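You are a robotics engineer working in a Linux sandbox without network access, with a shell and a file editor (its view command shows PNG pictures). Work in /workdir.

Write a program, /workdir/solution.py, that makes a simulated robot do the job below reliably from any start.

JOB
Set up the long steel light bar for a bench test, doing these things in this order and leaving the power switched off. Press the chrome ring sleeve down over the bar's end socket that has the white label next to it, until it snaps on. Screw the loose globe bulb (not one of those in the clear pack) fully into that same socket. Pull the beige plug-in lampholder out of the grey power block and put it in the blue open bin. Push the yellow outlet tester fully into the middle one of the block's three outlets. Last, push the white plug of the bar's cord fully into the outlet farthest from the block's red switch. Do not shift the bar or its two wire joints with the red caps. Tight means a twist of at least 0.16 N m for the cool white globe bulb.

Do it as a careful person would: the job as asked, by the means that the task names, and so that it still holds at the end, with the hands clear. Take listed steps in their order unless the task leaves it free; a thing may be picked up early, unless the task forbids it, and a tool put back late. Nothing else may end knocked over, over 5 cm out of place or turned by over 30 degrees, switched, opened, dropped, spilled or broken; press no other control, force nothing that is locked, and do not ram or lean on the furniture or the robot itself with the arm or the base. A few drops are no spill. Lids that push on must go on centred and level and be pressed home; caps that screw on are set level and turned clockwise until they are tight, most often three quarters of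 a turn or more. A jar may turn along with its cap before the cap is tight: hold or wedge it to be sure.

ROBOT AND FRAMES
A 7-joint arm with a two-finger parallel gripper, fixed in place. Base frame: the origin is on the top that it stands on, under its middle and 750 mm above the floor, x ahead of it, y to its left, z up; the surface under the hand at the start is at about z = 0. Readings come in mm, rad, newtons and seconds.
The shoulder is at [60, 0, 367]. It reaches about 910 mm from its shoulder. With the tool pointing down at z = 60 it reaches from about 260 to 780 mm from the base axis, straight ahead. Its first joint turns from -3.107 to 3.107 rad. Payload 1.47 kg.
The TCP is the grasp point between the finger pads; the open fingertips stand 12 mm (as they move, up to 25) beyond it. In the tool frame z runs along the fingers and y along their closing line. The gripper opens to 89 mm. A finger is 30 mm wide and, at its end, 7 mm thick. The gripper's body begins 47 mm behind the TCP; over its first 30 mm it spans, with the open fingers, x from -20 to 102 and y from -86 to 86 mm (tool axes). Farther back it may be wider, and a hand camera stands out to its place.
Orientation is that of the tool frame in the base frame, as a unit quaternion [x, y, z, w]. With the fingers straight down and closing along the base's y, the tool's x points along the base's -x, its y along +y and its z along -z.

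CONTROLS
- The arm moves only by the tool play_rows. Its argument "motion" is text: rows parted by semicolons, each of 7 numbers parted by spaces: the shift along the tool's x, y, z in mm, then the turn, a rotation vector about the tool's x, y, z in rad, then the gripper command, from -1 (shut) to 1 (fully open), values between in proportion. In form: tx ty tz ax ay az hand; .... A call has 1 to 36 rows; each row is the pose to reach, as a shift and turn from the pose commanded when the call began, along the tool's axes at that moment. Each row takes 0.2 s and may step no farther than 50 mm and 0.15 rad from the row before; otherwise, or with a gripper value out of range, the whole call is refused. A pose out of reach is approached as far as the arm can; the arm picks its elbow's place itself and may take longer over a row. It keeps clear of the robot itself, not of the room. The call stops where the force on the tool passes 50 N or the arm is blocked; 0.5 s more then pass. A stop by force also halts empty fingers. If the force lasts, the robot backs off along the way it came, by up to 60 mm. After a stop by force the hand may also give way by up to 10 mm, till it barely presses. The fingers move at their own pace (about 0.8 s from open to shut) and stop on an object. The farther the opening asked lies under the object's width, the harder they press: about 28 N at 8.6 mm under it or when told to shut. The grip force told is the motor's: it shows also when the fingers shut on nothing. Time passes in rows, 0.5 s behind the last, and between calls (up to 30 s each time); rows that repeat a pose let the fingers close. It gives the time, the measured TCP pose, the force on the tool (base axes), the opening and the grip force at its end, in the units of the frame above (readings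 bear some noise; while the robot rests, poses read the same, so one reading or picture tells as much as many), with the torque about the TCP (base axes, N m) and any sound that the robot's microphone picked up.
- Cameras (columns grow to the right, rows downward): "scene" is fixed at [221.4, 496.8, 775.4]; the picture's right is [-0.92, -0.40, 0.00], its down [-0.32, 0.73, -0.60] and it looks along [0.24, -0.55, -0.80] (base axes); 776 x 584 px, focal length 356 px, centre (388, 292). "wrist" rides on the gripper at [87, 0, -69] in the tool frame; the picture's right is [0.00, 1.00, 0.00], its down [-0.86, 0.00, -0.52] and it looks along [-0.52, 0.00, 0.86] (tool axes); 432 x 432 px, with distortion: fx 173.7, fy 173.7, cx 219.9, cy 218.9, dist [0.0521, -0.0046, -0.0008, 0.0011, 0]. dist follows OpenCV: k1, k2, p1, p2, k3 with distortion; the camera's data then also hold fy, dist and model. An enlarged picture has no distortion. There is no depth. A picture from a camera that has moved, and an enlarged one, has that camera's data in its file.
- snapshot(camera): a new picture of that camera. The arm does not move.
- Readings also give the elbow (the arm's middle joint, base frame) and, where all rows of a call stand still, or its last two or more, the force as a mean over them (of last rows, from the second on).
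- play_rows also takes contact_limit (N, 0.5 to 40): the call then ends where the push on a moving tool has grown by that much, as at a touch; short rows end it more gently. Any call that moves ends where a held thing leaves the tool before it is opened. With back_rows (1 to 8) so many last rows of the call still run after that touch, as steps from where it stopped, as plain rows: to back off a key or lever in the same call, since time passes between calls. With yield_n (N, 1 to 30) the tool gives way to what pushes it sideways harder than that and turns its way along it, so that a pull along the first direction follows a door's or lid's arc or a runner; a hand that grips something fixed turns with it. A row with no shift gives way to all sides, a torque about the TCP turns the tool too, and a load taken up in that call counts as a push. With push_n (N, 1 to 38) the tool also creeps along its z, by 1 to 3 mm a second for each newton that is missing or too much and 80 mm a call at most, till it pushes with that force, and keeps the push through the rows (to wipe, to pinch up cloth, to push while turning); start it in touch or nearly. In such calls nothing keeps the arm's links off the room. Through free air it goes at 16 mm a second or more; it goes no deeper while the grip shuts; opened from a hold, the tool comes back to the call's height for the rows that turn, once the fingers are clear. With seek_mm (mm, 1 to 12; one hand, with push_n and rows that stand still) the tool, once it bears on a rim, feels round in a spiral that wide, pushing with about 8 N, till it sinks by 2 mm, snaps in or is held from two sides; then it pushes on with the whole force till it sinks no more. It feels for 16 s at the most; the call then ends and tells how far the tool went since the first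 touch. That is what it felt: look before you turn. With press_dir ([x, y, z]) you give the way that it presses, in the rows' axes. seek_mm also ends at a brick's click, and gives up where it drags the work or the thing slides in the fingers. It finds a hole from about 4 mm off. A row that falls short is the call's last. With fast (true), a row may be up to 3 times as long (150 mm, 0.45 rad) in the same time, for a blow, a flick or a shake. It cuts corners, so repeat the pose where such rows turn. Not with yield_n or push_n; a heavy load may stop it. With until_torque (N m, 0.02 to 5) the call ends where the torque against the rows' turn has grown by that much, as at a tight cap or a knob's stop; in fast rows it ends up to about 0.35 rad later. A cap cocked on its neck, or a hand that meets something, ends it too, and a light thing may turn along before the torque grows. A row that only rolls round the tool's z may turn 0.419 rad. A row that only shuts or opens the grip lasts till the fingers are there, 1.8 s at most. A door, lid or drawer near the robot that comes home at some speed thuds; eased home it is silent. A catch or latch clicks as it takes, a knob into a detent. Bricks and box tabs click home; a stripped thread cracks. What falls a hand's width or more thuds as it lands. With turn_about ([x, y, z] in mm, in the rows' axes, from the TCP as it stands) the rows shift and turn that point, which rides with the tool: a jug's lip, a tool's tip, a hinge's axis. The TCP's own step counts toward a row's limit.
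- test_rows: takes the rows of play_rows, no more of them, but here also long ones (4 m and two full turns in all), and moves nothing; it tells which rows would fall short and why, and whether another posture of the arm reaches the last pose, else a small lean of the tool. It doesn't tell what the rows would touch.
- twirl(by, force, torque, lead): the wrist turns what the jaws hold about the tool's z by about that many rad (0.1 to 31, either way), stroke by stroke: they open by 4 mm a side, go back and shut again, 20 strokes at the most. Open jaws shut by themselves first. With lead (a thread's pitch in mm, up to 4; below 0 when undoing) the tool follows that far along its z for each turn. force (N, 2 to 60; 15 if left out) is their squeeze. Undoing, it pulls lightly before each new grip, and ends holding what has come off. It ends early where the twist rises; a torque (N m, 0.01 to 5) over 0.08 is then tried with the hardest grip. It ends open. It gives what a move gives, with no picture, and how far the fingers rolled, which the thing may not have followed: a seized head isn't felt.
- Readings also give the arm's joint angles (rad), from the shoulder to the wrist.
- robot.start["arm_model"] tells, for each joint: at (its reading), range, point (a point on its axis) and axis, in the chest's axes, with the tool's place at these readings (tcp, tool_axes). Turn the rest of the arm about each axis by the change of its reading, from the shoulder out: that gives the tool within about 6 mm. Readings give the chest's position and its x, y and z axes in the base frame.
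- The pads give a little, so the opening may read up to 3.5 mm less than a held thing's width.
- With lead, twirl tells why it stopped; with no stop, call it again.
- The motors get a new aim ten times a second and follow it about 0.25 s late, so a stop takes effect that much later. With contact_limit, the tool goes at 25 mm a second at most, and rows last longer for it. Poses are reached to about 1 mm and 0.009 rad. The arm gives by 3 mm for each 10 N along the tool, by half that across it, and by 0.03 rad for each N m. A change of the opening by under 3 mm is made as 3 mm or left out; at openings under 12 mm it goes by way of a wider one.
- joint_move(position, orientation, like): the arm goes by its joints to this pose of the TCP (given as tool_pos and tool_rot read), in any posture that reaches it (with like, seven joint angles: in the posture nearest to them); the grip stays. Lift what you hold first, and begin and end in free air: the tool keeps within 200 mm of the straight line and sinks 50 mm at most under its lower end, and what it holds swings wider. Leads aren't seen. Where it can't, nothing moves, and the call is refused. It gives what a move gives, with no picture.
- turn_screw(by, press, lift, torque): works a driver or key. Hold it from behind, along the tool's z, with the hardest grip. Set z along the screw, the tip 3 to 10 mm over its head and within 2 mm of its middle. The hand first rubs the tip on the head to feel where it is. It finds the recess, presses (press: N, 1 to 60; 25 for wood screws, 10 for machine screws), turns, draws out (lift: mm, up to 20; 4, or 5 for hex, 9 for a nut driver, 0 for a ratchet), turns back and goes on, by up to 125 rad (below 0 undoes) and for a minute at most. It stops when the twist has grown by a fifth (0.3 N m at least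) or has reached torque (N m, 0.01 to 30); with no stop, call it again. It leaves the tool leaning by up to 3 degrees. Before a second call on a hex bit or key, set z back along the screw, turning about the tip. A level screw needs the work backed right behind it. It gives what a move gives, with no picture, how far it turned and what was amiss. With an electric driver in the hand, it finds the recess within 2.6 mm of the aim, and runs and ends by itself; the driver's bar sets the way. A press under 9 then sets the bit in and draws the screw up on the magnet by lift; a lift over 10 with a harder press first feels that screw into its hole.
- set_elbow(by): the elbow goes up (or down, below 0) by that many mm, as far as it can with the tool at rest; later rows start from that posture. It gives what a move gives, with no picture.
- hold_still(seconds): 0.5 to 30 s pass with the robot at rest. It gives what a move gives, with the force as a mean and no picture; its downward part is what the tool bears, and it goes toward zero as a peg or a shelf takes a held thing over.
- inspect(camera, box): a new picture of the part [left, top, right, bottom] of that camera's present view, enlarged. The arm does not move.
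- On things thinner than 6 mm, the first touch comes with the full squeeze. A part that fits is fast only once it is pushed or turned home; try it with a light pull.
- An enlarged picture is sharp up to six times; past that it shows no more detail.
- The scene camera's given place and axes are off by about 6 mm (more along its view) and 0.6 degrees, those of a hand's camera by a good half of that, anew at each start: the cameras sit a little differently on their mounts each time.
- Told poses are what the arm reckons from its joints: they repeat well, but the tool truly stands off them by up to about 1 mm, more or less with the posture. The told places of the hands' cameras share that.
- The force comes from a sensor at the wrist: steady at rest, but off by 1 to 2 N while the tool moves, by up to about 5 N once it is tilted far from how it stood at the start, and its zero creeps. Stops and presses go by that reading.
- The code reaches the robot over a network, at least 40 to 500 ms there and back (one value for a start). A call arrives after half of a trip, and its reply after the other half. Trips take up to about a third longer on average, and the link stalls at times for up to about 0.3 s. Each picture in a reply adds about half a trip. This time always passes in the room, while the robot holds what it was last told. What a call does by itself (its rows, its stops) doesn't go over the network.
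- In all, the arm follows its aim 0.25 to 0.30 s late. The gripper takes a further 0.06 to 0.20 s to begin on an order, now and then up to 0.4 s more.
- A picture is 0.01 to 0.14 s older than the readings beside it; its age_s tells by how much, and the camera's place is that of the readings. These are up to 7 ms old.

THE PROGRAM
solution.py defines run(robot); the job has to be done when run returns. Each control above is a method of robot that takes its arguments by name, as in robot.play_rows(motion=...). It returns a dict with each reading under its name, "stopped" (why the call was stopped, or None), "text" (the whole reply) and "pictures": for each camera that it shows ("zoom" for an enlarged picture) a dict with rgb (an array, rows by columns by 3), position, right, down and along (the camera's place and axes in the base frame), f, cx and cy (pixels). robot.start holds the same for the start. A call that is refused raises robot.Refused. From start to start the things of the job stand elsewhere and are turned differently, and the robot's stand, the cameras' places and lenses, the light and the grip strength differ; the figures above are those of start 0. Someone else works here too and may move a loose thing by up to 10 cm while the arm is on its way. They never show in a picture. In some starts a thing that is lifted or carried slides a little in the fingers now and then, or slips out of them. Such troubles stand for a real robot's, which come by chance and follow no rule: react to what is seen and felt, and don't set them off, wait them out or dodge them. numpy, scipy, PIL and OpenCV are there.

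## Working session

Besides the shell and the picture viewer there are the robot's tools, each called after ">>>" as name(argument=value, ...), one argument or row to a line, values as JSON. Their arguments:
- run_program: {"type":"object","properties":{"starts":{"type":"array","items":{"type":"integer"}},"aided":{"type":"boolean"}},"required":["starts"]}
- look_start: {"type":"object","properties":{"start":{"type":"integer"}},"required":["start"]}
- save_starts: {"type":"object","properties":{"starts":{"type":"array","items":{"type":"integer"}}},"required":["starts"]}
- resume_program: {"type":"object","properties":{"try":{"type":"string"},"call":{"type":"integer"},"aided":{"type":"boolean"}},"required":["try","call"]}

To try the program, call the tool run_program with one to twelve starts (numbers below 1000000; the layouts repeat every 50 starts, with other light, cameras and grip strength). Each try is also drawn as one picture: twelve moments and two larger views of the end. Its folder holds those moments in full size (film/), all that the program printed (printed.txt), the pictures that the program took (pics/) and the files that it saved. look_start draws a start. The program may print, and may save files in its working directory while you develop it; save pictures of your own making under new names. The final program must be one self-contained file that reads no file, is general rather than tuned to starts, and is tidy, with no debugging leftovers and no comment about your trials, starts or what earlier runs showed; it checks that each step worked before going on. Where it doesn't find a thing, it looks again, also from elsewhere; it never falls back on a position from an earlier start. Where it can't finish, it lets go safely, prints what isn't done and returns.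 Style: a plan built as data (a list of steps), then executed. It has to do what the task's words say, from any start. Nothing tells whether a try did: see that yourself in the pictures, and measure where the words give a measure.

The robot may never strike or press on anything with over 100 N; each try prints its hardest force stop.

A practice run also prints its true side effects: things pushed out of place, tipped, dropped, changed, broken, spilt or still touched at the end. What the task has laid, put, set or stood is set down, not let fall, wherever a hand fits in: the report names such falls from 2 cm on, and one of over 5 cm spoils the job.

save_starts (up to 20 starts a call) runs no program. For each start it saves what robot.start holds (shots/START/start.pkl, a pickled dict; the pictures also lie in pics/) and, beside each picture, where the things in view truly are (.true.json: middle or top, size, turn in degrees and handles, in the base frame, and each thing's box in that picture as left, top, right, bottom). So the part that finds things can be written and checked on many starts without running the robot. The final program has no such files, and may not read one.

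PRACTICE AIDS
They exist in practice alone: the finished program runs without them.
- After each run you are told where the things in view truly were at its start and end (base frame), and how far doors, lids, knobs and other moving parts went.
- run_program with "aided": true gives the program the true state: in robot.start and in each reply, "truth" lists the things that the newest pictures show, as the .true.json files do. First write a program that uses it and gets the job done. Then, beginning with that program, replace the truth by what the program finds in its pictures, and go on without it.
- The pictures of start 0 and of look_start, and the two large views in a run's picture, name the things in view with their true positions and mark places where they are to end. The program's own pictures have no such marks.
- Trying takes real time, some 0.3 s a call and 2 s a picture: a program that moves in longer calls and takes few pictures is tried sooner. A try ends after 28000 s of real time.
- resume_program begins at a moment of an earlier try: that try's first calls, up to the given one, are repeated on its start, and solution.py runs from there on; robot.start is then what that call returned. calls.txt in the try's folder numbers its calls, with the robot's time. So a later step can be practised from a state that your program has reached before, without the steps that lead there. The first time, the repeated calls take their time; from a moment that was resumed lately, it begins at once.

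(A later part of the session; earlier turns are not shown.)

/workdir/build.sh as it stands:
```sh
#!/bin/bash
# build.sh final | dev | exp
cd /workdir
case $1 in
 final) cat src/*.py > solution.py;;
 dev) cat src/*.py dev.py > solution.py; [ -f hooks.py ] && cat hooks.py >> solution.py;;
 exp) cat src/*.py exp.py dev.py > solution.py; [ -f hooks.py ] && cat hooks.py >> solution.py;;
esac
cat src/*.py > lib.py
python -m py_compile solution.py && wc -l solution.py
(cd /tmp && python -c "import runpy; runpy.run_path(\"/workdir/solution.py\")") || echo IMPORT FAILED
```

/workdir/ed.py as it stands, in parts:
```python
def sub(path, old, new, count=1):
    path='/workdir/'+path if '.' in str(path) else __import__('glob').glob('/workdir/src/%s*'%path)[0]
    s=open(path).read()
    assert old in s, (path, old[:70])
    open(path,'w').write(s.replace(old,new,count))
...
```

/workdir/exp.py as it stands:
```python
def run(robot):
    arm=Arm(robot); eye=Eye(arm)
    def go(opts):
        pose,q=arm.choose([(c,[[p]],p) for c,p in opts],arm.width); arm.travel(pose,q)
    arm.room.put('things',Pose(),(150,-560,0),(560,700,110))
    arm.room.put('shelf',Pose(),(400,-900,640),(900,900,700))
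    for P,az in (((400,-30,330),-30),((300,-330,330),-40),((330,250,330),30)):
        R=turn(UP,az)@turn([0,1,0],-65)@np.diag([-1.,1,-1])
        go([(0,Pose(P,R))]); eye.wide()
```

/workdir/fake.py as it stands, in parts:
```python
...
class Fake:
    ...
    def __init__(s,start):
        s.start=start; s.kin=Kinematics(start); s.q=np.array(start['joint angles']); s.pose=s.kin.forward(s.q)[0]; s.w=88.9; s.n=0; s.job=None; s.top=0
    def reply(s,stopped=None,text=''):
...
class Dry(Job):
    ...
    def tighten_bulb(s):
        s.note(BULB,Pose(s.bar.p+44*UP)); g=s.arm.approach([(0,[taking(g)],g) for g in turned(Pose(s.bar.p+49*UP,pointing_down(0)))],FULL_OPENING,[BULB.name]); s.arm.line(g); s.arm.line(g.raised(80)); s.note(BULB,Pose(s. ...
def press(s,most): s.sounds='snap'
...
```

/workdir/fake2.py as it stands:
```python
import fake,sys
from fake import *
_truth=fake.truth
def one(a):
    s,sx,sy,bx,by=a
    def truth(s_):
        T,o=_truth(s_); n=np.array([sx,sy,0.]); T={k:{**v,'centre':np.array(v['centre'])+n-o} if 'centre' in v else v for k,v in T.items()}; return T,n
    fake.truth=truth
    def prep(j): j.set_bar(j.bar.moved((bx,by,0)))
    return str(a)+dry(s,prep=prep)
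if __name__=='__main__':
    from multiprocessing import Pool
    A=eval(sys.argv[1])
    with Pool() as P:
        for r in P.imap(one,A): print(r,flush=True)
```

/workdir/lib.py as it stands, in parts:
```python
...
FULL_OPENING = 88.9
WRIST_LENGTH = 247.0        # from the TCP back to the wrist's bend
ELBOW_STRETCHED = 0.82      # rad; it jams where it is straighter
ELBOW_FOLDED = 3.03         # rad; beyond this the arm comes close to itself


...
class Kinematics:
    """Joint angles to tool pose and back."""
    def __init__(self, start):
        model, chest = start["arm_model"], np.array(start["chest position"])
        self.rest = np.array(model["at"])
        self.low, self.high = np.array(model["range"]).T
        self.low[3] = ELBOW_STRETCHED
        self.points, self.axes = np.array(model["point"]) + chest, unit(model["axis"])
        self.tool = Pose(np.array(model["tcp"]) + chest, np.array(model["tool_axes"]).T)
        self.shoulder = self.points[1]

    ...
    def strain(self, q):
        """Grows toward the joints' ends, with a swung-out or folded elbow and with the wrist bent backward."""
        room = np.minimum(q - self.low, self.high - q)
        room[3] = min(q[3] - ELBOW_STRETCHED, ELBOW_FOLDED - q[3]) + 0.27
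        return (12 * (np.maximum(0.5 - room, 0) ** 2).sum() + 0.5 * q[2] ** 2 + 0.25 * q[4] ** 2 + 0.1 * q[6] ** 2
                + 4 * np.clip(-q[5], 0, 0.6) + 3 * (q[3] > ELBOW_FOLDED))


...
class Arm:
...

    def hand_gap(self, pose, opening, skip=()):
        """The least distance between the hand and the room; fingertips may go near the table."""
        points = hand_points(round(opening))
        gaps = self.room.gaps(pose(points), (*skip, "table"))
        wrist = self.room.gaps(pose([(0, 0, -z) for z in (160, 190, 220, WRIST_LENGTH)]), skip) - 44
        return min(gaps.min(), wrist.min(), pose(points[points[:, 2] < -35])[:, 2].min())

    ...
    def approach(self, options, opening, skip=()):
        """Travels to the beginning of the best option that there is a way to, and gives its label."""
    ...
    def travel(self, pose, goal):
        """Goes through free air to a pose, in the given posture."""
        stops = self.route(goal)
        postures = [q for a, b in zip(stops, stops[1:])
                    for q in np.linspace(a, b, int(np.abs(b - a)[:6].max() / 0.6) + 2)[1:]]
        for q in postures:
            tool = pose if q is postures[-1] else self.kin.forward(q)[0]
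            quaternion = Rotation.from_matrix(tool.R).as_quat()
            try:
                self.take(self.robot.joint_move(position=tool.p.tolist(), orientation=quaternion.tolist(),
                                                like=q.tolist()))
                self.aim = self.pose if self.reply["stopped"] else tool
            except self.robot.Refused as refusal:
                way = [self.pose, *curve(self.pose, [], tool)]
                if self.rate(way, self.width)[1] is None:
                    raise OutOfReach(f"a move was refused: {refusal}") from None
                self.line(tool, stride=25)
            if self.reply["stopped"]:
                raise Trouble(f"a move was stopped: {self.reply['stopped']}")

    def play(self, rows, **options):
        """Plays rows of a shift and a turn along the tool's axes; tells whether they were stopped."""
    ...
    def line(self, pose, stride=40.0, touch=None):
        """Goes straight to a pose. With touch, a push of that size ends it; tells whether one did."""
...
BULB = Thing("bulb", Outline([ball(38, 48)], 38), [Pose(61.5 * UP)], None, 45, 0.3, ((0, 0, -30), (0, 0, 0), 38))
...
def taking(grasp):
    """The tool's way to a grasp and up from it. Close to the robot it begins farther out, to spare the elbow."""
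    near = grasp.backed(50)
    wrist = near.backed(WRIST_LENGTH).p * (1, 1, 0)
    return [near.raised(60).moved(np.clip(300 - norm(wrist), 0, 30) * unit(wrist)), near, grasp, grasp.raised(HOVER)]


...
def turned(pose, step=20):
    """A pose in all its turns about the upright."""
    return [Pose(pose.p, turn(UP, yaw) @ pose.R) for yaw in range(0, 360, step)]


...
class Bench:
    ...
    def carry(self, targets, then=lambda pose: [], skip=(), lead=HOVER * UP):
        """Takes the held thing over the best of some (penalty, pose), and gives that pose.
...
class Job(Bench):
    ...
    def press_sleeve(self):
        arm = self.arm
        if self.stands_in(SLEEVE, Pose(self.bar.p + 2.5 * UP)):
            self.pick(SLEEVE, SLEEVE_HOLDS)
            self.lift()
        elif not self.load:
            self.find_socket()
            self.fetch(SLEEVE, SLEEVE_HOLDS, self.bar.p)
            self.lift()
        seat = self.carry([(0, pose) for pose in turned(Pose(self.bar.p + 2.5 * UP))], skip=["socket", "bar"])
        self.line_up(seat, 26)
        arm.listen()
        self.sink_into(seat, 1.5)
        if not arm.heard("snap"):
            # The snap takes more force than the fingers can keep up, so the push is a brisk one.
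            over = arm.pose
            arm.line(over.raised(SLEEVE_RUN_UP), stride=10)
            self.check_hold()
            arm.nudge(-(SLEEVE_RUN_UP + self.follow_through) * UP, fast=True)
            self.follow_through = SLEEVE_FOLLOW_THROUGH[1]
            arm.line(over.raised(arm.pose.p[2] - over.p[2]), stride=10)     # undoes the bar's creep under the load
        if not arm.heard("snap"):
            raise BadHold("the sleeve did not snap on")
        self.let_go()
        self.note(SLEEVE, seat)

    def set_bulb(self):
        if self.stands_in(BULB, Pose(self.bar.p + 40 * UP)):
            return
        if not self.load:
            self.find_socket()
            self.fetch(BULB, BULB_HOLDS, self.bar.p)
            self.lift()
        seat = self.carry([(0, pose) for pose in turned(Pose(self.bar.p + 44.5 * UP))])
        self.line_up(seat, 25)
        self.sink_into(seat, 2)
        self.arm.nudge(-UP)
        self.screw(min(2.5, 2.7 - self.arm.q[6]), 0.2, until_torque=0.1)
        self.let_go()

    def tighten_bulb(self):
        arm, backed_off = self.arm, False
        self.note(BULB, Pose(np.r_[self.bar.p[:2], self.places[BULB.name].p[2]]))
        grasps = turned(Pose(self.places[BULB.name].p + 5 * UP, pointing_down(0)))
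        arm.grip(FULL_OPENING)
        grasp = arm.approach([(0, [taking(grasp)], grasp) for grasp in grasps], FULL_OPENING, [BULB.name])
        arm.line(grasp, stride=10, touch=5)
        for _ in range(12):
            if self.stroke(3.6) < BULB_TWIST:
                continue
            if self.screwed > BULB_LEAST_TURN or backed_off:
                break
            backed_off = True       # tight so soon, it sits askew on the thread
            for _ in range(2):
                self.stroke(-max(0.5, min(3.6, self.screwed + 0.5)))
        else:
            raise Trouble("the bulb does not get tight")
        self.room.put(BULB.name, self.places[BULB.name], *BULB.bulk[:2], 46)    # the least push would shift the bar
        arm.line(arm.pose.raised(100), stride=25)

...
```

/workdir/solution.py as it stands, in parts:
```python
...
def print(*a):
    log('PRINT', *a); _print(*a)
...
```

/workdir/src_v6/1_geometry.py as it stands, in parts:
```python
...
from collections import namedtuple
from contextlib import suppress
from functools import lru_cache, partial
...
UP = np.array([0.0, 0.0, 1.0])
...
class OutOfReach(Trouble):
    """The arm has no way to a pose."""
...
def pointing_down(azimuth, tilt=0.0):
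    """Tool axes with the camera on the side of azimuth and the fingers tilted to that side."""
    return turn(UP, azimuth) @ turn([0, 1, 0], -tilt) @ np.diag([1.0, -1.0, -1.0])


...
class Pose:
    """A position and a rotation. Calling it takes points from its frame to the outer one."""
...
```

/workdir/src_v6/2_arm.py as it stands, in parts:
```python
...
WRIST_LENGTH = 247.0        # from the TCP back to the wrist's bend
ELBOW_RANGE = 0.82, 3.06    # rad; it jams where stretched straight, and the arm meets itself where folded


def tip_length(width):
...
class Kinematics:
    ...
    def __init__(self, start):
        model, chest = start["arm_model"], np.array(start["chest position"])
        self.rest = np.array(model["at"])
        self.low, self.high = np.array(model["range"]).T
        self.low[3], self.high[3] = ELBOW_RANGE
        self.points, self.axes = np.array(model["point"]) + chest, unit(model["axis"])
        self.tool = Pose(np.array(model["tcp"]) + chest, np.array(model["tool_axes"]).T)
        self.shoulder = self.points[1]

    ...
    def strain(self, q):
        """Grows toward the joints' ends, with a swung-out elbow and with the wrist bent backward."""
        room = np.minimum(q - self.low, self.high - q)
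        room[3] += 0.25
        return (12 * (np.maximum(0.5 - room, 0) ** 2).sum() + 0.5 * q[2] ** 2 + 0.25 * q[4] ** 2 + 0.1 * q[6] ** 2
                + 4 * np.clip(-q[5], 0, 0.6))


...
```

```bash
cd /workdir; head -22 src/1_geometry.py; grep -n "class Trouble" -A16 src/1_geometry.py; python - <<'E'
from ed import *
sub(2,'''ELBOW_STRETCHED = 0.82      # rad; it jams where it is straighter
ELBOW_FOLDED = 3.03         # rad; beyond this the arm comes close to itself
''','''ELBOW_RANGE = 0.82, 3.06    # rad; it jams where stretched straight, and the arm meets itself where folded
ELBOW_FOLDED = 3.16         # rad; its end, which it reaches only with the forearm unrolled
''')
sub(2,'        self.low[3] = ELBOW_STRETCHED\n','        self.low[3], self.high[3] = ELBOW_RANGE\n')
sub(2,'        room[3] = min(q[3] - ELBOW_STRETCHED, ELBOW_FOLDED - q[3]) + 0.27\n','        room[3] += 0.25\n')
sub(2,'3 * (q[3] > ELBOW_FOLDED))','3 * (q[3] > ELBOW_RANGE[1] - 0.03))')
sub(2,'''    def hand_gap(self''','''    @contextmanager
    def folding(self):
        """Lets the elbow fold to its end, which it has to for pointing straight down close to the robot."""
        self.kin.high[3] = ELBOW_FOLDED
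        try:
            yield
        finally:
            self.kin.high[3] = ELBOW_RANGE[1]

    def hand_gap(self''')
sub(2,'''                self.line(tool, stride=25)
            if self.reply''','''                try:
                    self.line(tool, stride=25)
                except Trouble as trouble:
                    raise OutOfReach(str(trouble)) from None
            if self.reply''')
sub(1,'from contextlib import suppress','from contextlib import contextmanager, suppress')
sub(6,'''        seat = self.carry([(0, pose) for pose in turned(Pose(self.bar.p + 2.5 * UP))], skip=["socket", "bar"])
''','''        with arm.folding():
            seat = self.carry([(0, pose) for pose in turned(Pose(self.bar.p + 2.5 * UP))], skip=["socket", "bar"])
''')
sub(6,'''        seat = self.carry([(0, pose) for pose in turned(Pose(self.bar.p + 44.5 * UP))])
''','''        with self.arm.folding():
            seat = self.carry([(0, pose) for pose in turned(Pose(self.bar.p + 44.5 * UP))])
''')
sub(6,'''        grasp = arm.approach([(0, [taking(grasp)], grasp) for grasp in grasps], FULL_OPENING, [BULB.name])
''','''        with arm.folding():
            grasp = arm.approach([(0, [taking(grasp)], grasp) for grasp in grasps], FULL_OPENING, [BULB.name])
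''')
s=open('fake.py').read()
s=s.replace("g=s.arm.approach([(0,[taking(g)],g) for g in turned(Pose(s.bar.p+49*UP,pointing_down(0)))],FULL_OPENING,[BULB.name]); s.arm.line(g)","s.arm.kin.high[3]=3.16; g=s.arm.approach([(0,[taking(g)],g) for g in turned(Pose(s.bar.p+49*UP,pointing_down(0)))],FULL_OPENING,[BULB.name]); s.arm.kin.high[3]=3.06; s.arm.line(g)")
s=s.replace("s.kin=Kinematics(start);","s.kin=Kinematics(start); s.kin.high[3]=3.16;")
open('fake.py','w').write(s)
E
./build.sh dev; awk 'length>120' src/*.py; python fake2.py "[(0,-50,-50,0,0),(0,-50,-50,-7,-7),(0,-50,-50,5,5),(0,0,-50,0,0),(0,0,-50,-5,-5),(0,-50,0,0,0),(0,-50,0,-5,-5),(0,0,0,0,0),(4,0,400,0,0),(4,-50,400,0,0)]"; awk '/^STEP 5/,/^STEP 7/' runs/105_start538/log.txt | sed -E 's/ M \[[^]]*\]//' | tail -12 | cut -c1-200
```

```text
"""Sets up a steel light bar for a bench test.

The hand camera finds every thing; the arm then works through the list of
steps in build_plan(). Lengths are in mm, forces in N and named angles in
degrees. All places are in the base frame unless a thing's own frame is named.
"""
import itertools
from collections import namedtuple
from contextlib import suppress
from functools import lru_cache, partial

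import cv2
import numpy as np
from scipy import ndimage, optimize
from scipy.spatial.transform import Rotation

UP = np.array([0.0, 0.0, 1.0])
norm = np.linalg.norm


class Trouble(Exception):
    """Something did not go as it should; the step may be tried again."""
21:class Trouble(Exception):
22-    """Something did not go as it should; the step may be tried again."""
23-
24-
25-class OutOfReach(Trouble):
26-    """The arm has no way to a pose."""
27-
28-
29-class Moved(Trouble):
30-    """A thing is not where it was seen."""
31-
32-
33-class BadHold(Trouble):
34-    """A thing has to be laid down and taken anew."""
35-
36-
37-# ---------------------------------------------------------------- geometry
2185 solution.py
(0, -50, -50, 0, 0)0 [-50, -50] top122 8:p4 13:p1 15:p1
(0, -50, -50, -7, -7)0 [-50, -50] top122 8:p4 13:p1 15:p1
(0, -50, -50, 5, 5)0 [-50, -50] top122 8:p4 13:p1 15:p1
(0, 0, -50, 0, 0)0 [0, -50] top122 8:p4 13:p1 15:p1
(0, 0, -50, -5, -5)0 [0, -50] top122 8:p4 13:p1 15:p1
(0, -50, 0, 0, 0)0 [-50, 0] top122 8:p4 13:p1 15:p1
(0, -50, 0, -5, -5)0 [-50, 0] top122 8:p4 13:p1 15:p1
(0, 0, 0, 0, 0)0 [0, 0] top122 8:p4 13:p1 15:p1
(4, 0, 400, 0, 0)4 [0, 400] top110 8:p3 13:p1 15:p1
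(4, -50, 400, 0, 0)4 [-50, 400] top110 8:p3 13:p1 15:p1
#207 play_ tighten_bulb>stroke>roll t300 [224.  149.7  83.9] F [-0.2  0.  -0.1] w 88.8 q [0.89, -0.07, -0.2, 3.1, -0.12, 0.1, -1.56] 
#208 play_ tighten_bulb>stroke>settle>line t301 [225.1 149.4  84.9] F [-0.3 -0.1 -0.1] w 88.8 q [0.88, -0.08, -0.2, 3.1, -0.13, 0.11, -1.55] 
#209 play_ tighten_bulb>stroke>grip t303 [224.3 150.   85.5] F [-0.6  0.9  0.4] w 76.8 q [0.88, -0.08, -0.19, 3.1, -0.13, 0.11, -1.55] 
#210 play_ tighten_bulb>stroke>nudge t303 [224.3 150.1  85.5] F [-1.5 -1.1  3.8] w 76.8 q [0.88, -0.08, -0.19, 3.1, -0.13, 0.11, -1.55] 
#211 play_ tighten_bulb>stroke>screw>roll t308 [224.9 149.8  83.8] F [0.2 0.1 0.9] w 76.8 q [0.5, -0.07, 0.3, 3.1, 0.16, 0.11, 0.81] ['stopped in row 23: the torque grew by the amount asked; the comma
#212 play_ tighten_bulb>stroke>screw>roll t309 [224.9 149.8  83.8] F [ 0.5 -0.3  0.1] w 76.8 q [0.49, -0.07, 0.31, 3.1, 0.16, 0.11, 0.85] 
#213 play_ tighten_bulb>stroke>screw>roll t310 [224.8 149.8  83.8] F [-0.3 -0.5  1.7] w 76.8 q [0.48, -0.07, 0.32, 3.1, 0.17, 0.11, 0.89] 
#214 play_ tighten_bulb>stroke>screw>roll t311 [224.7 149.8  83.8] F [-0.3 -0.8  1.6] w 76.8 q [0.48, -0.07, 0.33, 3.1, 0.18, 0.11, 0.94] 
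#215 play_ tighten_bulb>stroke>grip t312 [224.8 149.7  83.7] F [-0.4  0.1 -0.1] w 88.8 q [0.48, -0.07, 0.33, 3.1, 0.18, 0.11, 0.94] 
#216 play_ tighten_bulb>line t314 [223.9 149.4 183.1] F [-0.3  0.1  0.1] w 88.8 q [0.55, -0.7, 0.26, 3.07, 0.24, 0.77, 0.89] 
NOTE screwed 11.3
STEP 7 move the lampholder from the block to the bin after call 216
```

```bash
cd /workdir; rm -f hooks.py; ./build.sh final; python -m pyflakes solution.py 2>&1 | head; python - <<'E'
import ast,re
s=open('solution.py').read(); t=ast.parse(s)
names=[n.name for n in ast.walk(t) if isinstance(n,(ast.FunctionDef,ast.ClassDef))]+[x.id for n in t.body if isinstance(n,ast.Assign) for tt in n.targets for x in ast.walk(tt) if isinstance(x,ast.Name)]
print([n for n in set(names) if len(re.findall(r'\b'+n+r'\b',s))<2])
E
rm -rf src_v7; cp -r src src_v7
```

```text
2062 solution.py
python3.13: No module named pyflakes
['run', '__call__', '__matmul__']
```

>>> run_program(
  starts=[45,46,47,48,49,744,738,739,743,736],
)

```text
start 45: the program ran to its end; ended at 876 s after 585 calls; force stops 0; side effects: none; picture: runs/106_start45/film.png
truly, at the start (base frame, mm): fourth lampholder middle [279.0, 253.0, 17.0], turned to 0.0 degrees (shut -2.0, open 2.0); plug-in lampholder middle [240.0, -245.0, 53.0], turned -90.0 degrees; outlet tester middle [328.0, -41.0, 14.0], turned -107.0 degrees; middle bench outlet middle [240.0, -195.0, 31.0], turned -90.0 degrees; extension cord plug middle [71.0, 370.0, 8.0], turned -91.0 degrees; left bench outlet middle [240.0, -145.0, 31.0], turned -90.0 degrees; cool white globe bulb middle [440.0, 100.0, 50.0], turned -90.0 degrees; mounting crossbar middle [375.0, 259.0, 1.0], turned -111.0 degrees; packed mirror middle [623.0, 407.0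, 280.0], turned -90.0 degrees; battery cap middle [325.0, -127.0, 10.0], turned 99.0 degrees; chrome socket sleeve middle [448.0, 327.0, 11.0], turned -90.0 degrees; parts dish middle [590.0, -155.0, 21.0], turned -90.0 degrees; voltage pen middle [335.0, -200.0, 9.0], turned 99.0 degrees; voltage pen button middle [338.0, -214.0, 20.0], slid to -0.0 (shut 0.0, open 2.0)
truly, at the end (base frame, mm): fourth lampholder middle [280.0, 253.0, 17.0], turned to -0.1 degrees (shut -2.0, open 2.0); plug-in lampholder middle [439.0, -349.0, 33.0], turned -31.0 degrees; parts bin top [439.0, -351.0, 4.0], turned 0.0 degrees; outlet tester middle [236.0, -195.0, 59.0], turned -90.0 degrees; middle bench outlet middle [240.0, -195.0, 31.0], turned -90.0 degrees; extension cord plug middle [240.0, -145.0, 49.0], turned -91.0 degrees; left bench outlet middle [240.0, -145.0, 31.0], turned -90.0 degrees; battery cap middle [325.0, -127.0, 10.0], turned 99.0 degrees; voltage pen middle [335.0, -200.0, 9.0], turned 99.0 degrees; cool white globe bulb middle [280.0, 253.0, 66.0], turned -85.0 degrees; insulation offcut middle [580.0, -140.0, 16.0], turned 108.0 degrees; insulation offcut middle [572.0, -170.0, 16.0], turned 108.0 degrees; insulation offcut middle [606.0, -138.0, 16.0], turned 108.0 degrees; parts dish middle [590.0, -155.0, 21.0], turned -90.0 degrees; chrome socket sleeve middle [280.0, 253.0, 33.0], turned -90.0 degrees; insulation offcut middle [602.0, -165.0, 16.0], turned 108.0 degrees
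truly, parts that move: fourth lampholder turns from -2 (shut) to 2 (open) degrees: 0 at the start, -0.1 to 0.1 on the way, -0.1 at the end; voltage pen button slides from 0 (shut) to 2 (open) mm: -0 at the start, -0 to -0 on the way, -0 at the end; third lampholder turns from -2 (shut) to 2 (open) degrees: 0 at the start, 0 to 0 on the way, 0 at the end; power block switch turns from -12 (shut) to 12 (open) degrees: -12 at the start, -12 to -12 on the way, -12 at the end; dimmer knob turns from -135 (shut) to 135 (open) degrees: 135 at the start, 135 to 135 on the way, 135 at the end; test button slides from 0 (shut) to 3 (open) mm: -0 at the start, -0 to -0 on the way, -0 at the end; reset button slides from 0 (shut) to 3 (open) mm: -0 at the start, -0 to -0 on the way, -0 at the end; glass cleaner trigger turns from 0 (shut) to 20 (open) degrees: -0 at the start, -0 to -0 on the way, -0 at the end
Looking again: the tester is no longer where it was.
The job is done.

start 46: the program ran to its end; ended at 1131 s after 582 calls; force stops 0; side effects: none; picture: runs/106_start46/film.png
truly, at the start (base frame, mm): fourth lampholder middle [279.0, 203.0, 17.0], turned to 0.0 degrees (shut -2.0, open 2.0); plug-in lampholder middle [240.0, -295.0, 53.0], turned -90.0 degrees; parts bin top [466.0, -388.0, 4.0], turned -172.0 degrees; outlet tester middle [328.0, -91.0, 14.0], turned -107.0 degrees; middle bench outlet middle [240.0, -245.0, 31.0], turned -90.0 degrees; extension cord plug middle [71.0, 320.0, 8.0], turned -91.0 degrees; left bench outlet middle [240.0, -195.0, 31.0], turned -90.0 degrees; test button middle [250.0, -334.0, 42.0], slid to -0.0 (shut 0.0, open 3.0); voltage pen button middle [338.0, -264.0, 20.0], slid to -0.0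 (shut 0.0, open 2.0); reset button middle [230.0, -334.0, 42.0], slid to -0.0 (shut 0.0, open 3.0); power block switch middle [240.0, -392.0, 44.0], turned to -12.0 degrees (shut -12.0, open 12.0); voltage pen middle [335.0, -250.0, 9.0], turned 99.0 degrees; parts bin middle [466.0, -388.0, 38.0], turned -172.0 degrees; dimmer knob middle [240.0, -463.0, 47.0], turned to 135.0 degrees (shut -135.0, open 135.0); cross screwdriver middle [345.0, -475.0, 15.0], turned -84.0 degrees; battery cap middle [324.0, -177.0, 10.0], turned 99.0 degrees
truly, at the end (base frame, mm): plug-in lampholder middle [465.0, -381.0, 33.0], turned -21.0 degrees; parts bin top [466.0, -388.0, 4.0], turned -172.0 degrees; outlet tester middle [237.0, -245.0, 59.0], turned -90.0 degrees; middle bench outlet middle [240.0, -245.0, 31.0], turned -90.0 degrees; extension cord plug middle [239.0, -195.0, 49.0], turned -90.0 degrees; left bench outlet middle [240.0, -195.0, 31.0], turned -90.0 degrees; cool white globe bulb middle [279.0, 204.0, 66.0], turned -81.0 degrees; battery cap middle [324.0, -177.0, 10.0], turned 99.0 degrees; chrome socket sleeve middle [279.0, 204.0, 33.0], turned -85.0 degrees; mounting crossbar middle [375.0, 209.0, 1.0], turned -111.0 degrees; voltage pen middle [335.0, -250.0, 9.0], turned 99.0 degrees; insulation offcut middle [580.0, -190.0, 16.0], turned 108.0 degrees; insulation offcut middle [572.0, -220.0, 16.0], turned 108.0 degrees; insulation offcut middle [606.0, -188.0, 16.0], turned 108.0 degrees; parts dish middle [590.0, -205.0, 21.0], turned -90.0 degrees; insulation offcut middle [602.0, -215.0, 16.0], turned 108.0 degrees
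truly, parts that move: fourth lampholder turns from -2 (shut) to 2 (open) degrees: 0 at the start, -0.1 to 0.1 on the way, -0.1 at the end; test button slides from 0 (shut) to 3 (open) mm: -0 at the start, -0 to -0 on the way, -0 at the end; voltage pen button slides from 0 (shut) to 2 (open) mm: -0 at the start, -0 to -0 on the way, -0 at the end; reset button slides from 0 (shut) to 3 (open) mm: -0 at the start, -0 to -0 on the way, -0 at the end; power block switch turns from -12 (shut) to 12 (open) degrees: -12 at the start, -12 to -12 on the way, -12 at the end; dimmer knob turns from -135 (shut) to 135 (open) degrees: 135 at the start, 135 to 135 on the way, 135 at the end; third lampholder turns from -2 (shut) to 2 (open) degrees: 0 at the start, 0 to 0 on the way, -0 at the end; desk lamp shade turns from 0 (shut) to 30 (open) degrees: -0 at the start, -0 to -0 on the way, -0 at the end
The job is done.

start 47: the program ran to its end; ended at 871 s after 560 calls; force stops 0; side effects: none; picture: runs/106_start47/film.png
truly, at the start (base frame, mm): fourth lampholder middle [229.0, 203.0, 17.0], turned to 0.0 degrees (shut -2.0, open 2.0); plug-in lampholder middle [190.0, -295.0, 53.0], turned -90.0 degrees; parts bin top [413.0, -404.0, 4.0], turned -174.0 degrees; outlet tester middle [278.0, -91.0, 14.0], turned -107.0 degrees; middle bench outlet middle [190.0, -245.0, 31.0], turned -90.0 degrees; extension cord plug middle [21.0, 320.0, 8.0], turned -91.0 degrees; left bench outlet middle [190.0, -195.0, 31.0], turned -90.0 degrees; cool white globe bulb middle [390.0, 50.0, 50.0], turned -90.0 degrees; packed mirror middle [573.0, 357.0, 280.0], turned -90.0 degrees; battery cap middle [274.0, -177.0, 10.0], turned 99.0 degrees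; mounting crossbar middle [325.0, 209.0, 1.0], turned -111.0 degrees
truly, at the end (base frame, mm): plug-in lampholder middle [414.0, -408.0, 33.0], turned -24.0 degrees; parts bin top [413.0, -404.0, 4.0], turned -174.0 degrees; outlet tester middle [186.0, -245.0, 59.0], turned -90.0 degrees; middle bench outlet middle [190.0, -245.0, 31.0], turned -90.0 degrees; extension cord plug middle [190.0, -195.0, 49.0], turned -94.0 degrees; left bench outlet middle [190.0, -195.0, 31.0], turned -90.0 degrees; cool white globe bulb middle [228.0, 204.0, 66.0], turned -117.0 degrees; battery cap middle [274.0, -177.0, 10.0], turned 99.0 degrees; mounting crossbar middle [325.0, 209.0, 1.0], turned -111.0 degrees; chrome socket sleeve middle [228.0, 204.0, 33.0], turned -85.0 degrees; parts dish middle [540.0, -205.0, 21.0], turned -90.0 degrees; insulation offcut middle [552.0, -215.0, 16.0], turned 108.0 degrees; voltage pen middle [285.0, -250.0, 9.0], turned 99.0 degrees; packed mirror middle [573.0, 357.0, 280.0], turned -90.0 degrees
truly, parts that move: fourth lampholder turns from -2 (shut) to 2 (open) degrees: 0 at the start, 0 to 0.3 on the way, 0.2 at the end; test button slides from 0 (shut) to 3 (open) mm: -0 at the start, -0 to -0 on the way, -0 at the end; desk lamp shade turns from 0 (shut) to 30 (open) degrees: -0 at the start, -0 to -0 on the way, -0 at the end; third lampholder turns from -2 (shut) to 2 (open) degrees: 0 at the start, 0 to 0 on the way, -0 at the end; desk lamp button slides from 0 (shut) to 4 (open) mm: -0 at the start, -0 to -0 on the way, -0 at the end; power block switch turns from -12 (shut) to 12 (open) degrees: -12 at the start, -12 to -12 on the way, -12 at the end; dimmer knob turns from -135 (shut) to 135 (open) degrees: 135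 at the start, 135 to 135 on the way, 135 at the end; reset button slides from 0 (shut) to 3 (open) mm: -0 at the start, -0 to -0 on the way, -0 at the end
Looking again: the tester is no longer where it was.
The job is done.

start 48: the program ran to its end; ended at 943 s after 557 calls; force stops 0; side effects: none; picture: runs/106_start48/film.png
truly, at the start (base frame, mm): fourth lampholder middle [279.0, 253.0, 17.0], turned to 0.0 degrees (shut -2.0, open 2.0); plug-in lampholder middle [240.0, -245.0, 53.0], turned -90.0 degrees; outlet tester middle [328.0, -41.0, 14.0], turned -107.0 degrees; middle bench outlet middle [240.0, -195.0, 31.0], turned -90.0 degrees; extension cord plug middle [71.0, 370.0, 8.0], turned -91.0 degrees; left bench outlet middle [240.0, -145.0, 31.0], turned -90.0 degrees; cool white globe bulb middle [440.0, 100.0, 50.0], turned -90.0 degrees; packed mirror middle [623.0, 407.0, 280.0], turned -90.0 degrees; mounting crossbar middle [375.0, 259.0, 1.0], turned -111.0 degrees; chrome socket sleeve middle [448.0, 327.0, 11.0], turned -90.0 degrees
truly, at the end (base frame, mm): fourth lampholder middle [281.0, 258.0, 17.0], turned to -0.2 degrees (shut -2.0, open 2.0); plug-in lampholder middle [467.0, -365.0, 33.0], turned -39.0 degrees; parts bin top [465.0, -367.0, 4.0], turned -10.0 degrees; outlet tester middle [237.0, -195.0, 59.0], turned -90.0 degrees; middle bench outlet middle [240.0, -195.0, 31.0], turned -90.0 degrees; extension cord plug middle [239.0, -145.0, 49.0], turned -90.0 degrees; left bench outlet middle [240.0, -145.0, 31.0], turned -90.0 degrees; battery cap middle [325.0, -127.0, 10.0], turned 99.0 degrees; voltage pen middle [335.0, -200.0, 9.0], turned 99.0 degrees; cool white globe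 bulb middle [281.0, 258.0, 66.0], turned -81.0 degrees; insulation offcut middle [572.0, -170.0, 16.0], turned 108.0 degrees; parts dish middle [590.0, -155.0, 21.0], turned -90.0 degrees; insulation offcut middle [606.0, -138.0, 16.0], turned 108.0 degrees; chrome socket sleeve middle [281.0, 258.0, 33.0], turned -91.0 degrees; insulation offcut middle [602.0, -165.0, 16.0], turned 108.0 degrees; mounting crossbar middle [375.0, 259.0, 1.0], turned -111.0 degrees
truly, parts that move: fourth lampholder turns from -2 (shut) to 2 (open) degrees: 0 at the start, -0.2 to 0 on the way, -0.2 at the end; third lampholder turns from -2 (shut) to 2 (open) degrees: 0 at the start, 0 to 0 on the way, 0 at the end; desk lamp shade turns from 0 (shut) to 30 (open) degrees: -0 at the start, -0 to -0 on the way, -0 at the end; test button slides from 0 (shut) to 3 (open) mm: -0 at the start, -0 to -0 on the way, -0 at the end; power block switch turns from -12 (shut) to 12 (open) degrees: -12 at the start, -12 to -12 on the way, -12 at the end; dimmer knob turns from -135 (shut) to 135 (open) degrees: 135 at the start, 135 to 135 on the way, 135 at the end; reset button slides from 0 (shut) to 3 (open) mm: -0 at the start, -0 to -0 on the way, -0 at the end; glass cleaner trigger turns from 0 (shut) to 20 (open) degrees: -0 at the start, -0 to -0 on the way, -0 at the end
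The job is done.

start 49: the program ran to its end; ended at 1050 s after 726 calls; force stops 0; side effects: none; picture: runs/106_start49/film.png
truly, at the start (base frame, mm): fourth lampholder middle [279.0, 153.0, 17.0], turned to 0.0 degrees (shut -2.0, open 2.0); plug-in lampholder middle [240.0, -345.0, 53.0], turned -90.0 degrees; outlet tester middle [328.0, -141.0, 14.0], turned -107.0 degrees; middle bench outlet middle [240.0, -295.0, 31.0], turned -90.0 degrees; extension cord plug middle [71.0, 270.0, 8.0], turned -91.0 degrees; left bench outlet middle [240.0, -245.0, 31.0], turned -90.0 degrees; packed mirror middle [623.0, 307.0, 280.0], turned -90.0 degrees; mounting crossbar middle [375.0, 159.0, 1.0], turned -111.0 degrees; cool white globe bulb middle [440.0, 0.0, 50.0], turned -90.0 degrees; chrome socket sleeve middle [448.0, 227.0, 11.0], turned -90.0 degrees; black lead middle [251.0, 312.0, 34.0]; third lampholder middle [264.0, 297.0, 17.0], turned to 0.0 degrees (shut -2.0, open 2.0); white lead middle [244.0, 316.0, 30.0]; extension cord middle [169.0, 202.0, 5.0]; split cord end middle [188.0, 238.0, 2.0], turned -90.0 degrees; live cord tail middle [197.0, 301.0, 3.0]
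truly, at the end (base frame, mm): plug-in lampholder middle [476.0, -443.0, 33.0], turned -43.0 degrees; parts bin top [475.0, -440.0, 4.0], turned 168.0 degrees; outlet tester middle [237.0, -295.0, 59.0], turned -90.0 degrees; middle bench outlet middle [240.0, -295.0, 31.0], turned -90.0 degrees; extension cord plug middle [240.0, -245.0, 49.0], turned -91.0 degrees; left bench outlet middle [240.0, -245.0, 31.0], turned -90.0 degrees; cool white globe bulb middle [280.0, 154.0, 66.0], turned -83.0 degrees; chrome socket sleeve middle [280.0, 154.0, 33.0], turned -90.0 degrees; mounting crossbar middle [375.0, 159.0, 1.0], turned -111.0 degrees; battery cap middle [324.0, -227.0, 10.0], turned 99.0 degrees; packed mirror middle [623.0, 307.0, 280.0], turned -90.0 degrees; extension cord middle [173.0, 160.0, 14.0]; voltage pen middle [335.0, -300.0, 9.0], turned 99.0 degrees; insulation offcut middle [606.0, -238.0, 16.0], turned 108.0 degrees; third lampholder middle [265.0, 298.0, 17.0], turned to 0.0 degrees (shut -2.0, open 2.0); insulation offcut middle [572.0, -270.0, 16.0], turned 108.0 degrees
truly, parts that move: fourth lampholder turns from -2 (shut) to 2 (open) degrees: 0 at the start, -0.2 to 0 on the way, -0.2 at the end; third lampholder turns from -2 (shut) to 2 (open) degrees: 0 at the start, 0 to 0 on the way, 0 at the end; second lampholder turns from -2 (shut) to 2 (open) degrees: 0 at the start, 0 to 0 on the way, 0 at the end; test button slides from 0 (shut) to 3 (open) mm: -0 at the start, -0 to -0 on the way, -0 at the end; power block switch turns from -12 (shut) to 12 (open) degrees: -12 at the start, -12 to -12 on the way, -12 at the end; dimmer knob turns from -135 (shut) to 135 (open) degrees: 135 at the start, 135 to 135 on the way,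 135 at the end; reset button slides from 0 (shut) to 3 (open) mm: -0 at the start, -0 to -0 on the way, -0 at the end; glass cleaner trigger turns from 0 (shut) to 20 (open) degrees: -0 at the start, -0 to -0 on the way, -0 at the end
While trying to set the bulb in that socket: the bulb keeps catching on the socket's rim.
The job is done.

start 744: the program ran to its end; ended at 1210 s after 766 calls; force stops 1, the hardest at 50 N; side effects: none; picture: runs/106_start744/film.png
truly, at the start (base frame, mm): fourth lampholder middle [279.0, 153.0, 17.0], turned to 0.0 degrees (shut -2.0, open 2.0); plug-in lampholder middle [240.0, -345.0, 53.0], turned -90.0 degrees; parts bin top [439.0, -314.0, 4.0], turned -175.0 degrees; outlet tester middle [328.0, -141.0, 14.0], turned -107.0 degrees; middle bench outlet middle [240.0, -295.0, 31.0], turned -90.0 degrees; extension cord plug middle [71.0, 270.0, 8.0], turned -91.0 degrees; left bench outlet middle [240.0, -245.0, 31.0], turned -90.0 degrees; cool white globe bulb middle [440.0, 0.0, 50.0], turned -90.0 degrees; packed mirror middle [623.0, 307.0, 280.0], turned -90.0 degrees; mounting crossbar middle [375.0, 159.0, 1.0], turned -111.0 degrees; chrome socket sleeve middle [448.0, 227.0, 11.0], turned -90.0 degrees; parts dish middle [590.0, -255.0, 21.0], turned -90.0 degrees; battery cap middle [324.0, -227.0, 10.0], turned 99.0 degrees
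truly, at the end (base frame, mm): plug-in lampholder middle [440.0, -315.0, 33.0], turned -24.0 degrees; parts bin top [439.0, -314.0, 4.0], turned -175.0 degrees; outlet tester middle [236.0, -295.0, 59.0], turned -90.0 degrees; middle bench outlet middle [240.0, -295.0, 31.0], turned -90.0 degrees; extension cord plug middle [240.0, -245.0, 49.0], turned -90.0 degrees; left bench outlet middle [240.0, -245.0, 31.0], turned -90.0 degrees; cool white globe bulb middle [278.0, 155.0, 66.0], turned -100.0 degrees; chrome socket sleeve middle [278.0, 155.0, 33.0], turned -99.0 degrees; mounting crossbar middle [375.0, 159.0, 1.0], turned -111.0 degrees; battery cap middle [324.0, -227.0, 10.0], turned 99.0 degrees; packed mirror middle [623.0, 307.0, 280.0], turned -90.0 degrees; extension cord middle [175.0, 169.0, 15.0]; insulation offcut middle [580.0, -240.0, 16.0], turned 108.0 degrees; voltage pen middle [335.0, -300.0, 9.0], turned 99.0 degrees; parts bin middle [439.0, -314.0, 38.0], turned -175.0 degrees; insulation offcut middle [606.0, -238.0, 16.0], turned 108.0 degrees
truly, parts that move: fourth lampholder turns from -2 (shut) to 2 (open) degrees: 0 at the start, -0.2 to 0 on the way, -0.2 at the end; voltage pen button slides from 0 (shut) to 2 (open) mm: -0 at the start, -0 to -0 on the way, -0 at the end; power block switch turns from -12 (shut) to 12 (open) degrees: -12 at the start, -12 to -12 on the way, -12 at the end; dimmer knob turns from -135 (shut) to 135 (open) degrees: 135 at the start, 135 to 135 on the way, 135 at the end; test button slides from 0 (shut) to 3 (open) mm: -0 at the start, -0 to -0 on the way, -0 at the end; reset button slides from 0 (shut) to 3 (open) mm: -0 at the start, -0 to -0 on the way, -0 at the end; third lampholder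 turns from -2 (shut) to 2 (open) degrees: 0 at the start, 0 to 0 on the way, 0 at the end; desk lamp shade turns from 0 (shut) to 30 (open) degrees: -0 at the start, -0 to -0 on the way, -0 at the end
While trying to set the bulb in that socket: the bulb keeps catching on the socket's rim.
While trying to push the tester into the middle outlet: the tester slipped out of the fingers.
The job is done.

start 738: the program ran to its end; ended at 1301 s after 781 calls; force stops 1, the hardest at 50 N; side effects: none; picture: runs/106_start738/film.png
truly, at the start (base frame, mm): fourth lampholder middle [229.0, 153.0, 17.0], turned to 0.0 degrees (shut -2.0, open 2.0); plug-in lampholder middle [190.0, -345.0, 53.0], turned -90.0 degrees; outlet tester middle [278.0, -141.0, 14.0], turned -107.0 degrees; middle bench outlet middle [190.0, -295.0, 31.0], turned -90.0 degrees; extension cord plug middle [21.0, 270.0, 8.0], turned -91.0 degrees; left bench outlet middle [190.0, -245.0, 31.0], turned -90.0 degrees; packed mirror middle [573.0, 307.0, 280.0], turned -90.0 degrees; cool white globe bulb middle [390.0, 0.0, 50.0], turned -90.0 degrees; chrome socket sleeve middle [398.0, 227.0, 11.0], turned -90.0 degrees; mounting crossbar middle [325.0, 159.0, 1.0], turned -111.0 degrees; desk lamp shade middle [332.0, 506.0, 403.0], turned to -0.0 degrees (shut 0.0, open 30.0); third lampholder middle [214.0, 297.0, 17.0], turned to 0.0 degrees (shut -2.0, open 2.0); black lead middle [201.0, 312.0, 34.0]; white lead middle [194.0, 316.0, 30.0]; desk lamp button middle [327.0, 529.0, 463.0], slid to -0.0 (shut 0.0, open 4.0)
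truly, at the end (base frame, mm): plug-in lampholder middle [396.0, -327.0, 33.0], turned -29.0 degrees; parts bin top [396.0, -335.0, 4.0], turned 1.0 degrees; outlet tester middle [187.0, -295.0, 60.0], turned -90.0 degrees; middle bench outlet middle [190.0, -295.0, 31.0], turned -90.0 degrees; extension cord plug middle [190.0, -245.0, 49.0], turned -90.0 degrees; left bench outlet middle [190.0, -245.0, 31.0], turned -90.0 degrees; cool white globe bulb middle [228.0, 150.0, 66.0], turned -51.0 degrees; mounting crossbar middle [325.0, 159.0, 1.0], turned -111.0 degrees; chrome socket sleeve middle [228.0, 150.0, 33.0], turned -63.0 degrees; packed mirror middle [573.0, 307.0, 280.0], turned -90.0 degrees; battery cap middle [274.0, -227.0, 10.0], turned 99.0 degrees; insulation offcut middle [556.0, -238.0, 16.0], turned 108.0 degrees; parts dish middle [540.0, -255.0, 21.0], turned -90.0 degrees; insulation offcut middle [522.0, -270.0, 16.0], turned 108.0 degrees; insulation offcut middle [552.0, -265.0, 16.0], turned 108.0 degrees; voltage pen middle [285.0, -300.0, 9.0], turned 99.0 degrees
truly, parts that move: fourth lampholder turns from -2 (shut) to 2 (open) degrees: 0 at the start, -0.4 to 0.4 on the way, -0.4 at the end; desk lamp shade turns from 0 (shut) to 30 (open) degrees: -0 at the start, -0 to -0 on the way, -0 at the end; third lampholder turns from -2 (shut) to 2 (open) degrees: 0 at the start, 0 to 0 on the way, 0 at the end; desk lamp button slides from 0 (shut) to 4 (open) mm: -0 at the start, -0 to -0 on the way, -0 at the end; second lampholder turns from -2 (shut) to 2 (open) degrees: 0 at the start, 0 to 0 on the way, -0 at the end; test button slides from 0 (shut) to 3 (open) mm: -0 at the start, -0 to -0 on the way, -0 at the end; power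 block switch turns from -12 (shut) to 12 (open) degrees: -12 at the start, -12 to -12 on the way, -12 at the end; dimmer knob turns from -135 (shut) to 135 (open) degrees: 135 at the start, 135 to 135 on the way, 135 at the end
While trying to press the sleeve onto the labelled socket: the sleeve did not snap on.
Looking again: the fingers did not shut on the tester.
While trying to push the tester into the middle outlet: the tester slipped out of the fingers.
While trying to push the tester into the middle outlet: the tester slipped out of the fingers.
The job is done.

start 739: the program ran to its end; ended at 873 s after 570 calls; force stops 0; side effects: none; picture: runs/106_start739/film.png
truly, at the start (base frame, mm): fourth lampholder middle [279.0, 253.0, 17.0], turned to 0.0 degrees (shut -2.0, open 2.0); plug-in lampholder middle [240.0, -245.0, 53.0], turned -90.0 degrees; parts bin top [462.0, -414.0, 4.0], turned 161.0 degrees; outlet tester middle [328.0, -41.0, 14.0], turned -107.0 degrees; middle bench outlet middle [240.0, -195.0, 31.0], turned -90.0 degrees; extension cord plug middle [71.0, 370.0, 8.0], turned -91.0 degrees; left bench outlet middle [240.0, -145.0, 31.0], turned -90.0 degrees; packed mirror middle [623.0, 407.0, 280.0], turned -90.0 degrees; chrome socket sleeve middle [448.0, 327.0, 11.0], turned -90.0 degrees; desk lamp shade middle [382.0, 606.0, 403.0], turned to -0.0 degrees (shut 0.0, open 30.0); mounting crossbar middle [375.0, 259.0, 1.0], turned -111.0 degrees; cool white globe bulb middle [440.0, 100.0, 50.0], turned -90.0 degrees; black lead middle [251.0, 412.0, 34.0]; third lampholder middle [264.0, 397.0, 17.0], turned to 0.0 degrees (shut -2.0, open 2.0); white lead middle [244.0, 416.0, 30.0]; vanity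 light bar middle [257.0, 469.0, 10.0], turned -84.0 degrees
truly, at the end (base frame, mm): fourth lampholder middle [281.0, 254.0, 17.0], turned to -0.2 degrees (shut -2.0, open 2.0); plug-in lampholder middle [463.0, -419.0, 33.0], turned -50.0 degrees; parts bin top [462.0, -414.0, 4.0], turned 161.0 degrees; outlet tester middle [237.0, -195.0, 59.0], turned -90.0 degrees; middle bench outlet middle [240.0, -195.0, 31.0], turned -90.0 degrees; extension cord plug middle [240.0, -145.0, 49.0], turned -91.0 degrees; left bench outlet middle [240.0, -145.0, 31.0], turned -90.0 degrees; battery cap middle [325.0, -127.0, 10.0], turned 99.0 degrees; voltage pen middle [335.0, -200.0, 9.0], turned 99.0 degrees; cool white globe bulb middle [281.0, 254.0, 66.0], turned -84.0 degrees; parts dish middle [590.0, -155.0, 21.0], turned -90.0 degrees; insulation offcut middle [606.0, -138.0, 16.0], turned 108.0 degrees; chrome socket sleeve middle [281.0, 254.0, 33.0], turned -91.0 degrees; insulation offcut middle [602.0, -165.0, 16.0], turned 108.0 degrees; mounting crossbar middle [375.0, 259.0, 1.0], turned -111.0 degrees; test button middle [250.0, -284.0, 42.0], slid to -0.0 (shut 0.0, open 3.0)
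truly, parts that move: fourth lampholder turns from -2 (shut) to 2 (open) degrees: 0 at the start, -0.2 to 0 on the way, -0.2 at the end; desk lamp shade turns from 0 (shut) to 30 (open) degrees: -0 at the start, -0 to -0 on the way, -0 at the end; third lampholder turns from -2 (shut) to 2 (open) degrees: 0 at the start, 0 to 0 on the way, 0 at the end; second lampholder turns from -2 (shut) to 2 (open) degrees: 0 at the start, 0 to 0 on the way, -0 at the end; test button slides from 0 (shut) to 3 (open) mm: -0 at the start, -0 to -0 on the way, -0 at the end; reset button slides from 0 (shut) to 3 (open) mm: -0 at the start, -0 to -0 on the way, -0 at the end; power block switch turns from -12 (shut) to 12 (open) degrees: -12 at the start, -12 to -12 on the way, -12 at the end; dimmer knob turns from -135 (shut) to 135 (open) degrees: 135 at the start, 135 to 135 on the way, 135 at the end
Looking again: the fingers did not shut on the tester.
The job is done.

start 743: the program ran to its end; ended at 1465 s after 805 calls; force stops 0; side effects: none; picture: runs/106_start743/film.png
truly, at the start (base frame, mm): fourth lampholder middle [229.0, 153.0, 17.0], turned to 0.0 degrees (shut -2.0, open 2.0); plug-in lampholder middle [190.0, -345.0, 53.0], turned -90.0 degrees; parts bin top [417.0, -442.0, 4.0], turned -4.0 degrees; outlet tester middle [278.0, -141.0, 14.0], turned -107.0 degrees; middle bench outlet middle [190.0, -295.0, 31.0], turned -90.0 degrees; extension cord plug middle [21.0, 270.0, 8.0], turned -91.0 degrees; left bench outlet middle [190.0, -245.0, 31.0], turned -90.0 degrees; test button middle [200.0, -384.0, 42.0], slid to -0.0 (shut 0.0, open 3.0); reset button middle [180.0, -384.0, 42.0], slid to -0.0 (shut 0.0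, open 3.0); voltage pen middle [285.0, -300.0, 9.0], turned 99.0 degrees; power block switch middle [190.0, -442.0, 44.0], turned to -12.0 degrees (shut -12.0, open 12.0); battery cap middle [274.0, -227.0, 10.0], turned 99.0 degrees; dimmer knob middle [190.0, -513.0, 47.0], turned to 135.0 degrees (shut -135.0, open 135.0); parts bin middle [417.0, -442.0, 38.0], turned -4.0 degrees; cross screwdriver middle [295.0, -525.0, 15.0], turned -84.0 degrees
truly, at the end (base frame, mm): plug-in lampholder middle [418.0, -435.0, 33.0], turned -34.0 degrees; parts bin top [417.0, -442.0, 4.0], turned -4.0 degrees; outlet tester middle [186.0, -295.0, 59.0], turned -90.0 degrees; middle bench outlet middle [190.0, -295.0, 31.0], turned -90.0 degrees; extension cord plug middle [189.0, -245.0, 49.0], turned -90.0 degrees; left bench outlet middle [190.0, -245.0, 31.0], turned -90.0 degrees; cool white globe bulb middle [224.0, 150.0, 66.0], turned -45.0 degrees; mounting crossbar middle [325.0, 159.0, 1.0], turned -111.0 degrees; chrome socket sleeve middle [224.0, 150.0, 33.0], turned -17.0 degrees; packed mirror middle [573.0, 307.0, 280.0], turned -90.0 degrees; battery cap middle [274.0, -227.0, 10.0], turned 99.0 degrees; insulation offcut middle [556.0, -238.0, 16.0], turned 108.0 degrees; parts dish middle [540.0, -255.0, 21.0], turned -90.0 degrees; insulation offcut middle [522.0, -270.0, 16.0], turned 108.0 degrees; insulation offcut middle [552.0, -265.0, 16.0], turned 108.0 degrees; extension cord middle [116.0, 138.0, 14.0]
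truly, parts that move: fourth lampholder turns from -2 (shut) to 2 (open) degrees: 0 at the start, -0.5 to 1.5 on the way, 1.3 at the end; test button slides from 0 (shut) to 3 (open) mm: -0 at the start, -0 to -0 on the way, -0 at the end; reset button slides from 0 (shut) to 3 (open) mm: -0 at the start, -0 to -0 on the way, -0 at the end; power block switch turns from -12 (shut) to 12 (open) degrees: -12 at the start, -12 to -12 on the way, -12 at the end; dimmer knob turns from -135 (shut) to 135 (open) degrees: 135 at the start, 135 to 135 on the way, 135 at the end; third lampholder turns from -2 (shut) to 2 (open) degrees: 0 at the start, 0 to 0 on the way, 0 at the end; desk lamp shade turns from 0 (shut) to 30 (open) degrees: -0 at the start, -0 to -0 on the way, -0 at the end; second lampholder turns from -2 (shut) to 2 (open) degrees: 0 at the start, 0 to 0 on the way, -0 at the end
While trying to press the sleeve onto the labelled socket: the sleeve did not snap on.
While trying to press the sleeve onto the labelled socket: the sleeve did not snap on.
Looking again: the tester is no longer where it was.
The job is done.

start 736: the program ran to its end; ended at 961 s after 566 calls; force stops 0; side effects: none; picture: runs/106_start736/film.png
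truly, at the start (base frame, mm): fourth lampholder middle [279.0, 603.0, 17.0], turned to 0.0 degrees (shut -2.0, open 2.0); plug-in lampholder middle [240.0, 105.0, 53.0], turned -90.0 degrees; parts bin top [431.0, 142.0, 4.0], turned -2.0 degrees; outlet tester middle [328.0, 309.0, 14.0], turned -107.0 degrees; middle bench outlet middle [240.0, 155.0, 31.0], turned -90.0 degrees; extension cord plug middle [71.0, 720.0, 8.0], turned -91.0 degrees; left bench outlet middle [240.0, 205.0, 31.0], turned -90.0 degrees
truly, at the end (base frame, mm): plug-in lampholder middle [420.0, 157.0, 22.0], turned -125.0 degrees; parts bin top [431.0, 142.0, 4.0], turned -2.0 degrees; outlet tester middle [236.0, 155.0, 59.0], turned -90.0 degrees; middle bench outlet middle [240.0, 155.0, 31.0], turned -90.0 degrees; extension cord plug middle [240.0, 205.0, 49.0], turned -90.0 degrees; left bench outlet middle [240.0, 205.0, 31.0], turned -90.0 degrees; power block switch middle [240.0, 8.0, 44.0], turned to -12.0 degrees (shut -12.0, open 12.0); cross screwdriver middle [345.0, -75.0, 15.0], turned -84.0 degrees; dimmer knob middle [240.0, -63.0, 47.0], turned to 135.0 degrees (shut -135.0, open 135.0); test button middle [250.0, 66.0, 42.0], slid to -0.0 (shut 0.0, open 3.0); reset button middle [230.0, 66.0, 42.0], slid to -0.0 (shut 0.0, open 3.0); parts bin middle [431.0, 142.0, 38.0], turned -2.0 degrees; voltage pen middle [335.0, 150.0, 9.0], turned 99.0 degrees; cardboard bulb tray middle [605.0, -65.0, 14.0], turned -90.0 degrees; insulating tape middle [250.0, -172.0, 10.0], turned -90.0 degrees; battery cap middle [325.0, 223.0, 10.0], turned 99.0 degrees
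truly, parts that move: fourth lampholder turns from -2 (shut) to 2 (open) degrees: 0 at the start, -0.2 to 0 on the way, -0.2 at the end; reset button slides from 0 (shut) to 3 (open) mm: -0 at the start, -0 to -0 on the way, -0 at the end; test button slides from 0 (shut) to 3 (open) mm: -0 at the start, -0 to -0 on the way, -0 at the end; power block switch turns from -12 (shut) to 12 (open) degrees: -12 at the start, -12 to -12 on the way, -12 at the end; dimmer knob turns from -135 (shut) to 135 (open) degrees: 135 at the start, 135 to 135 on the way, 135 at the end; voltage pen button slides from 0 (shut) to 2 (open) mm: -0 at the start, -0 to -0 on the way, -0 at the end; third lampholder turns from -2 (shut) to 2 (open) degrees: 0 at the start, 0 to 0 on the way, 0 at the end
While trying to press the sleeve onto the labelled socket: the sleeve did not snap on.
The job is done.
```

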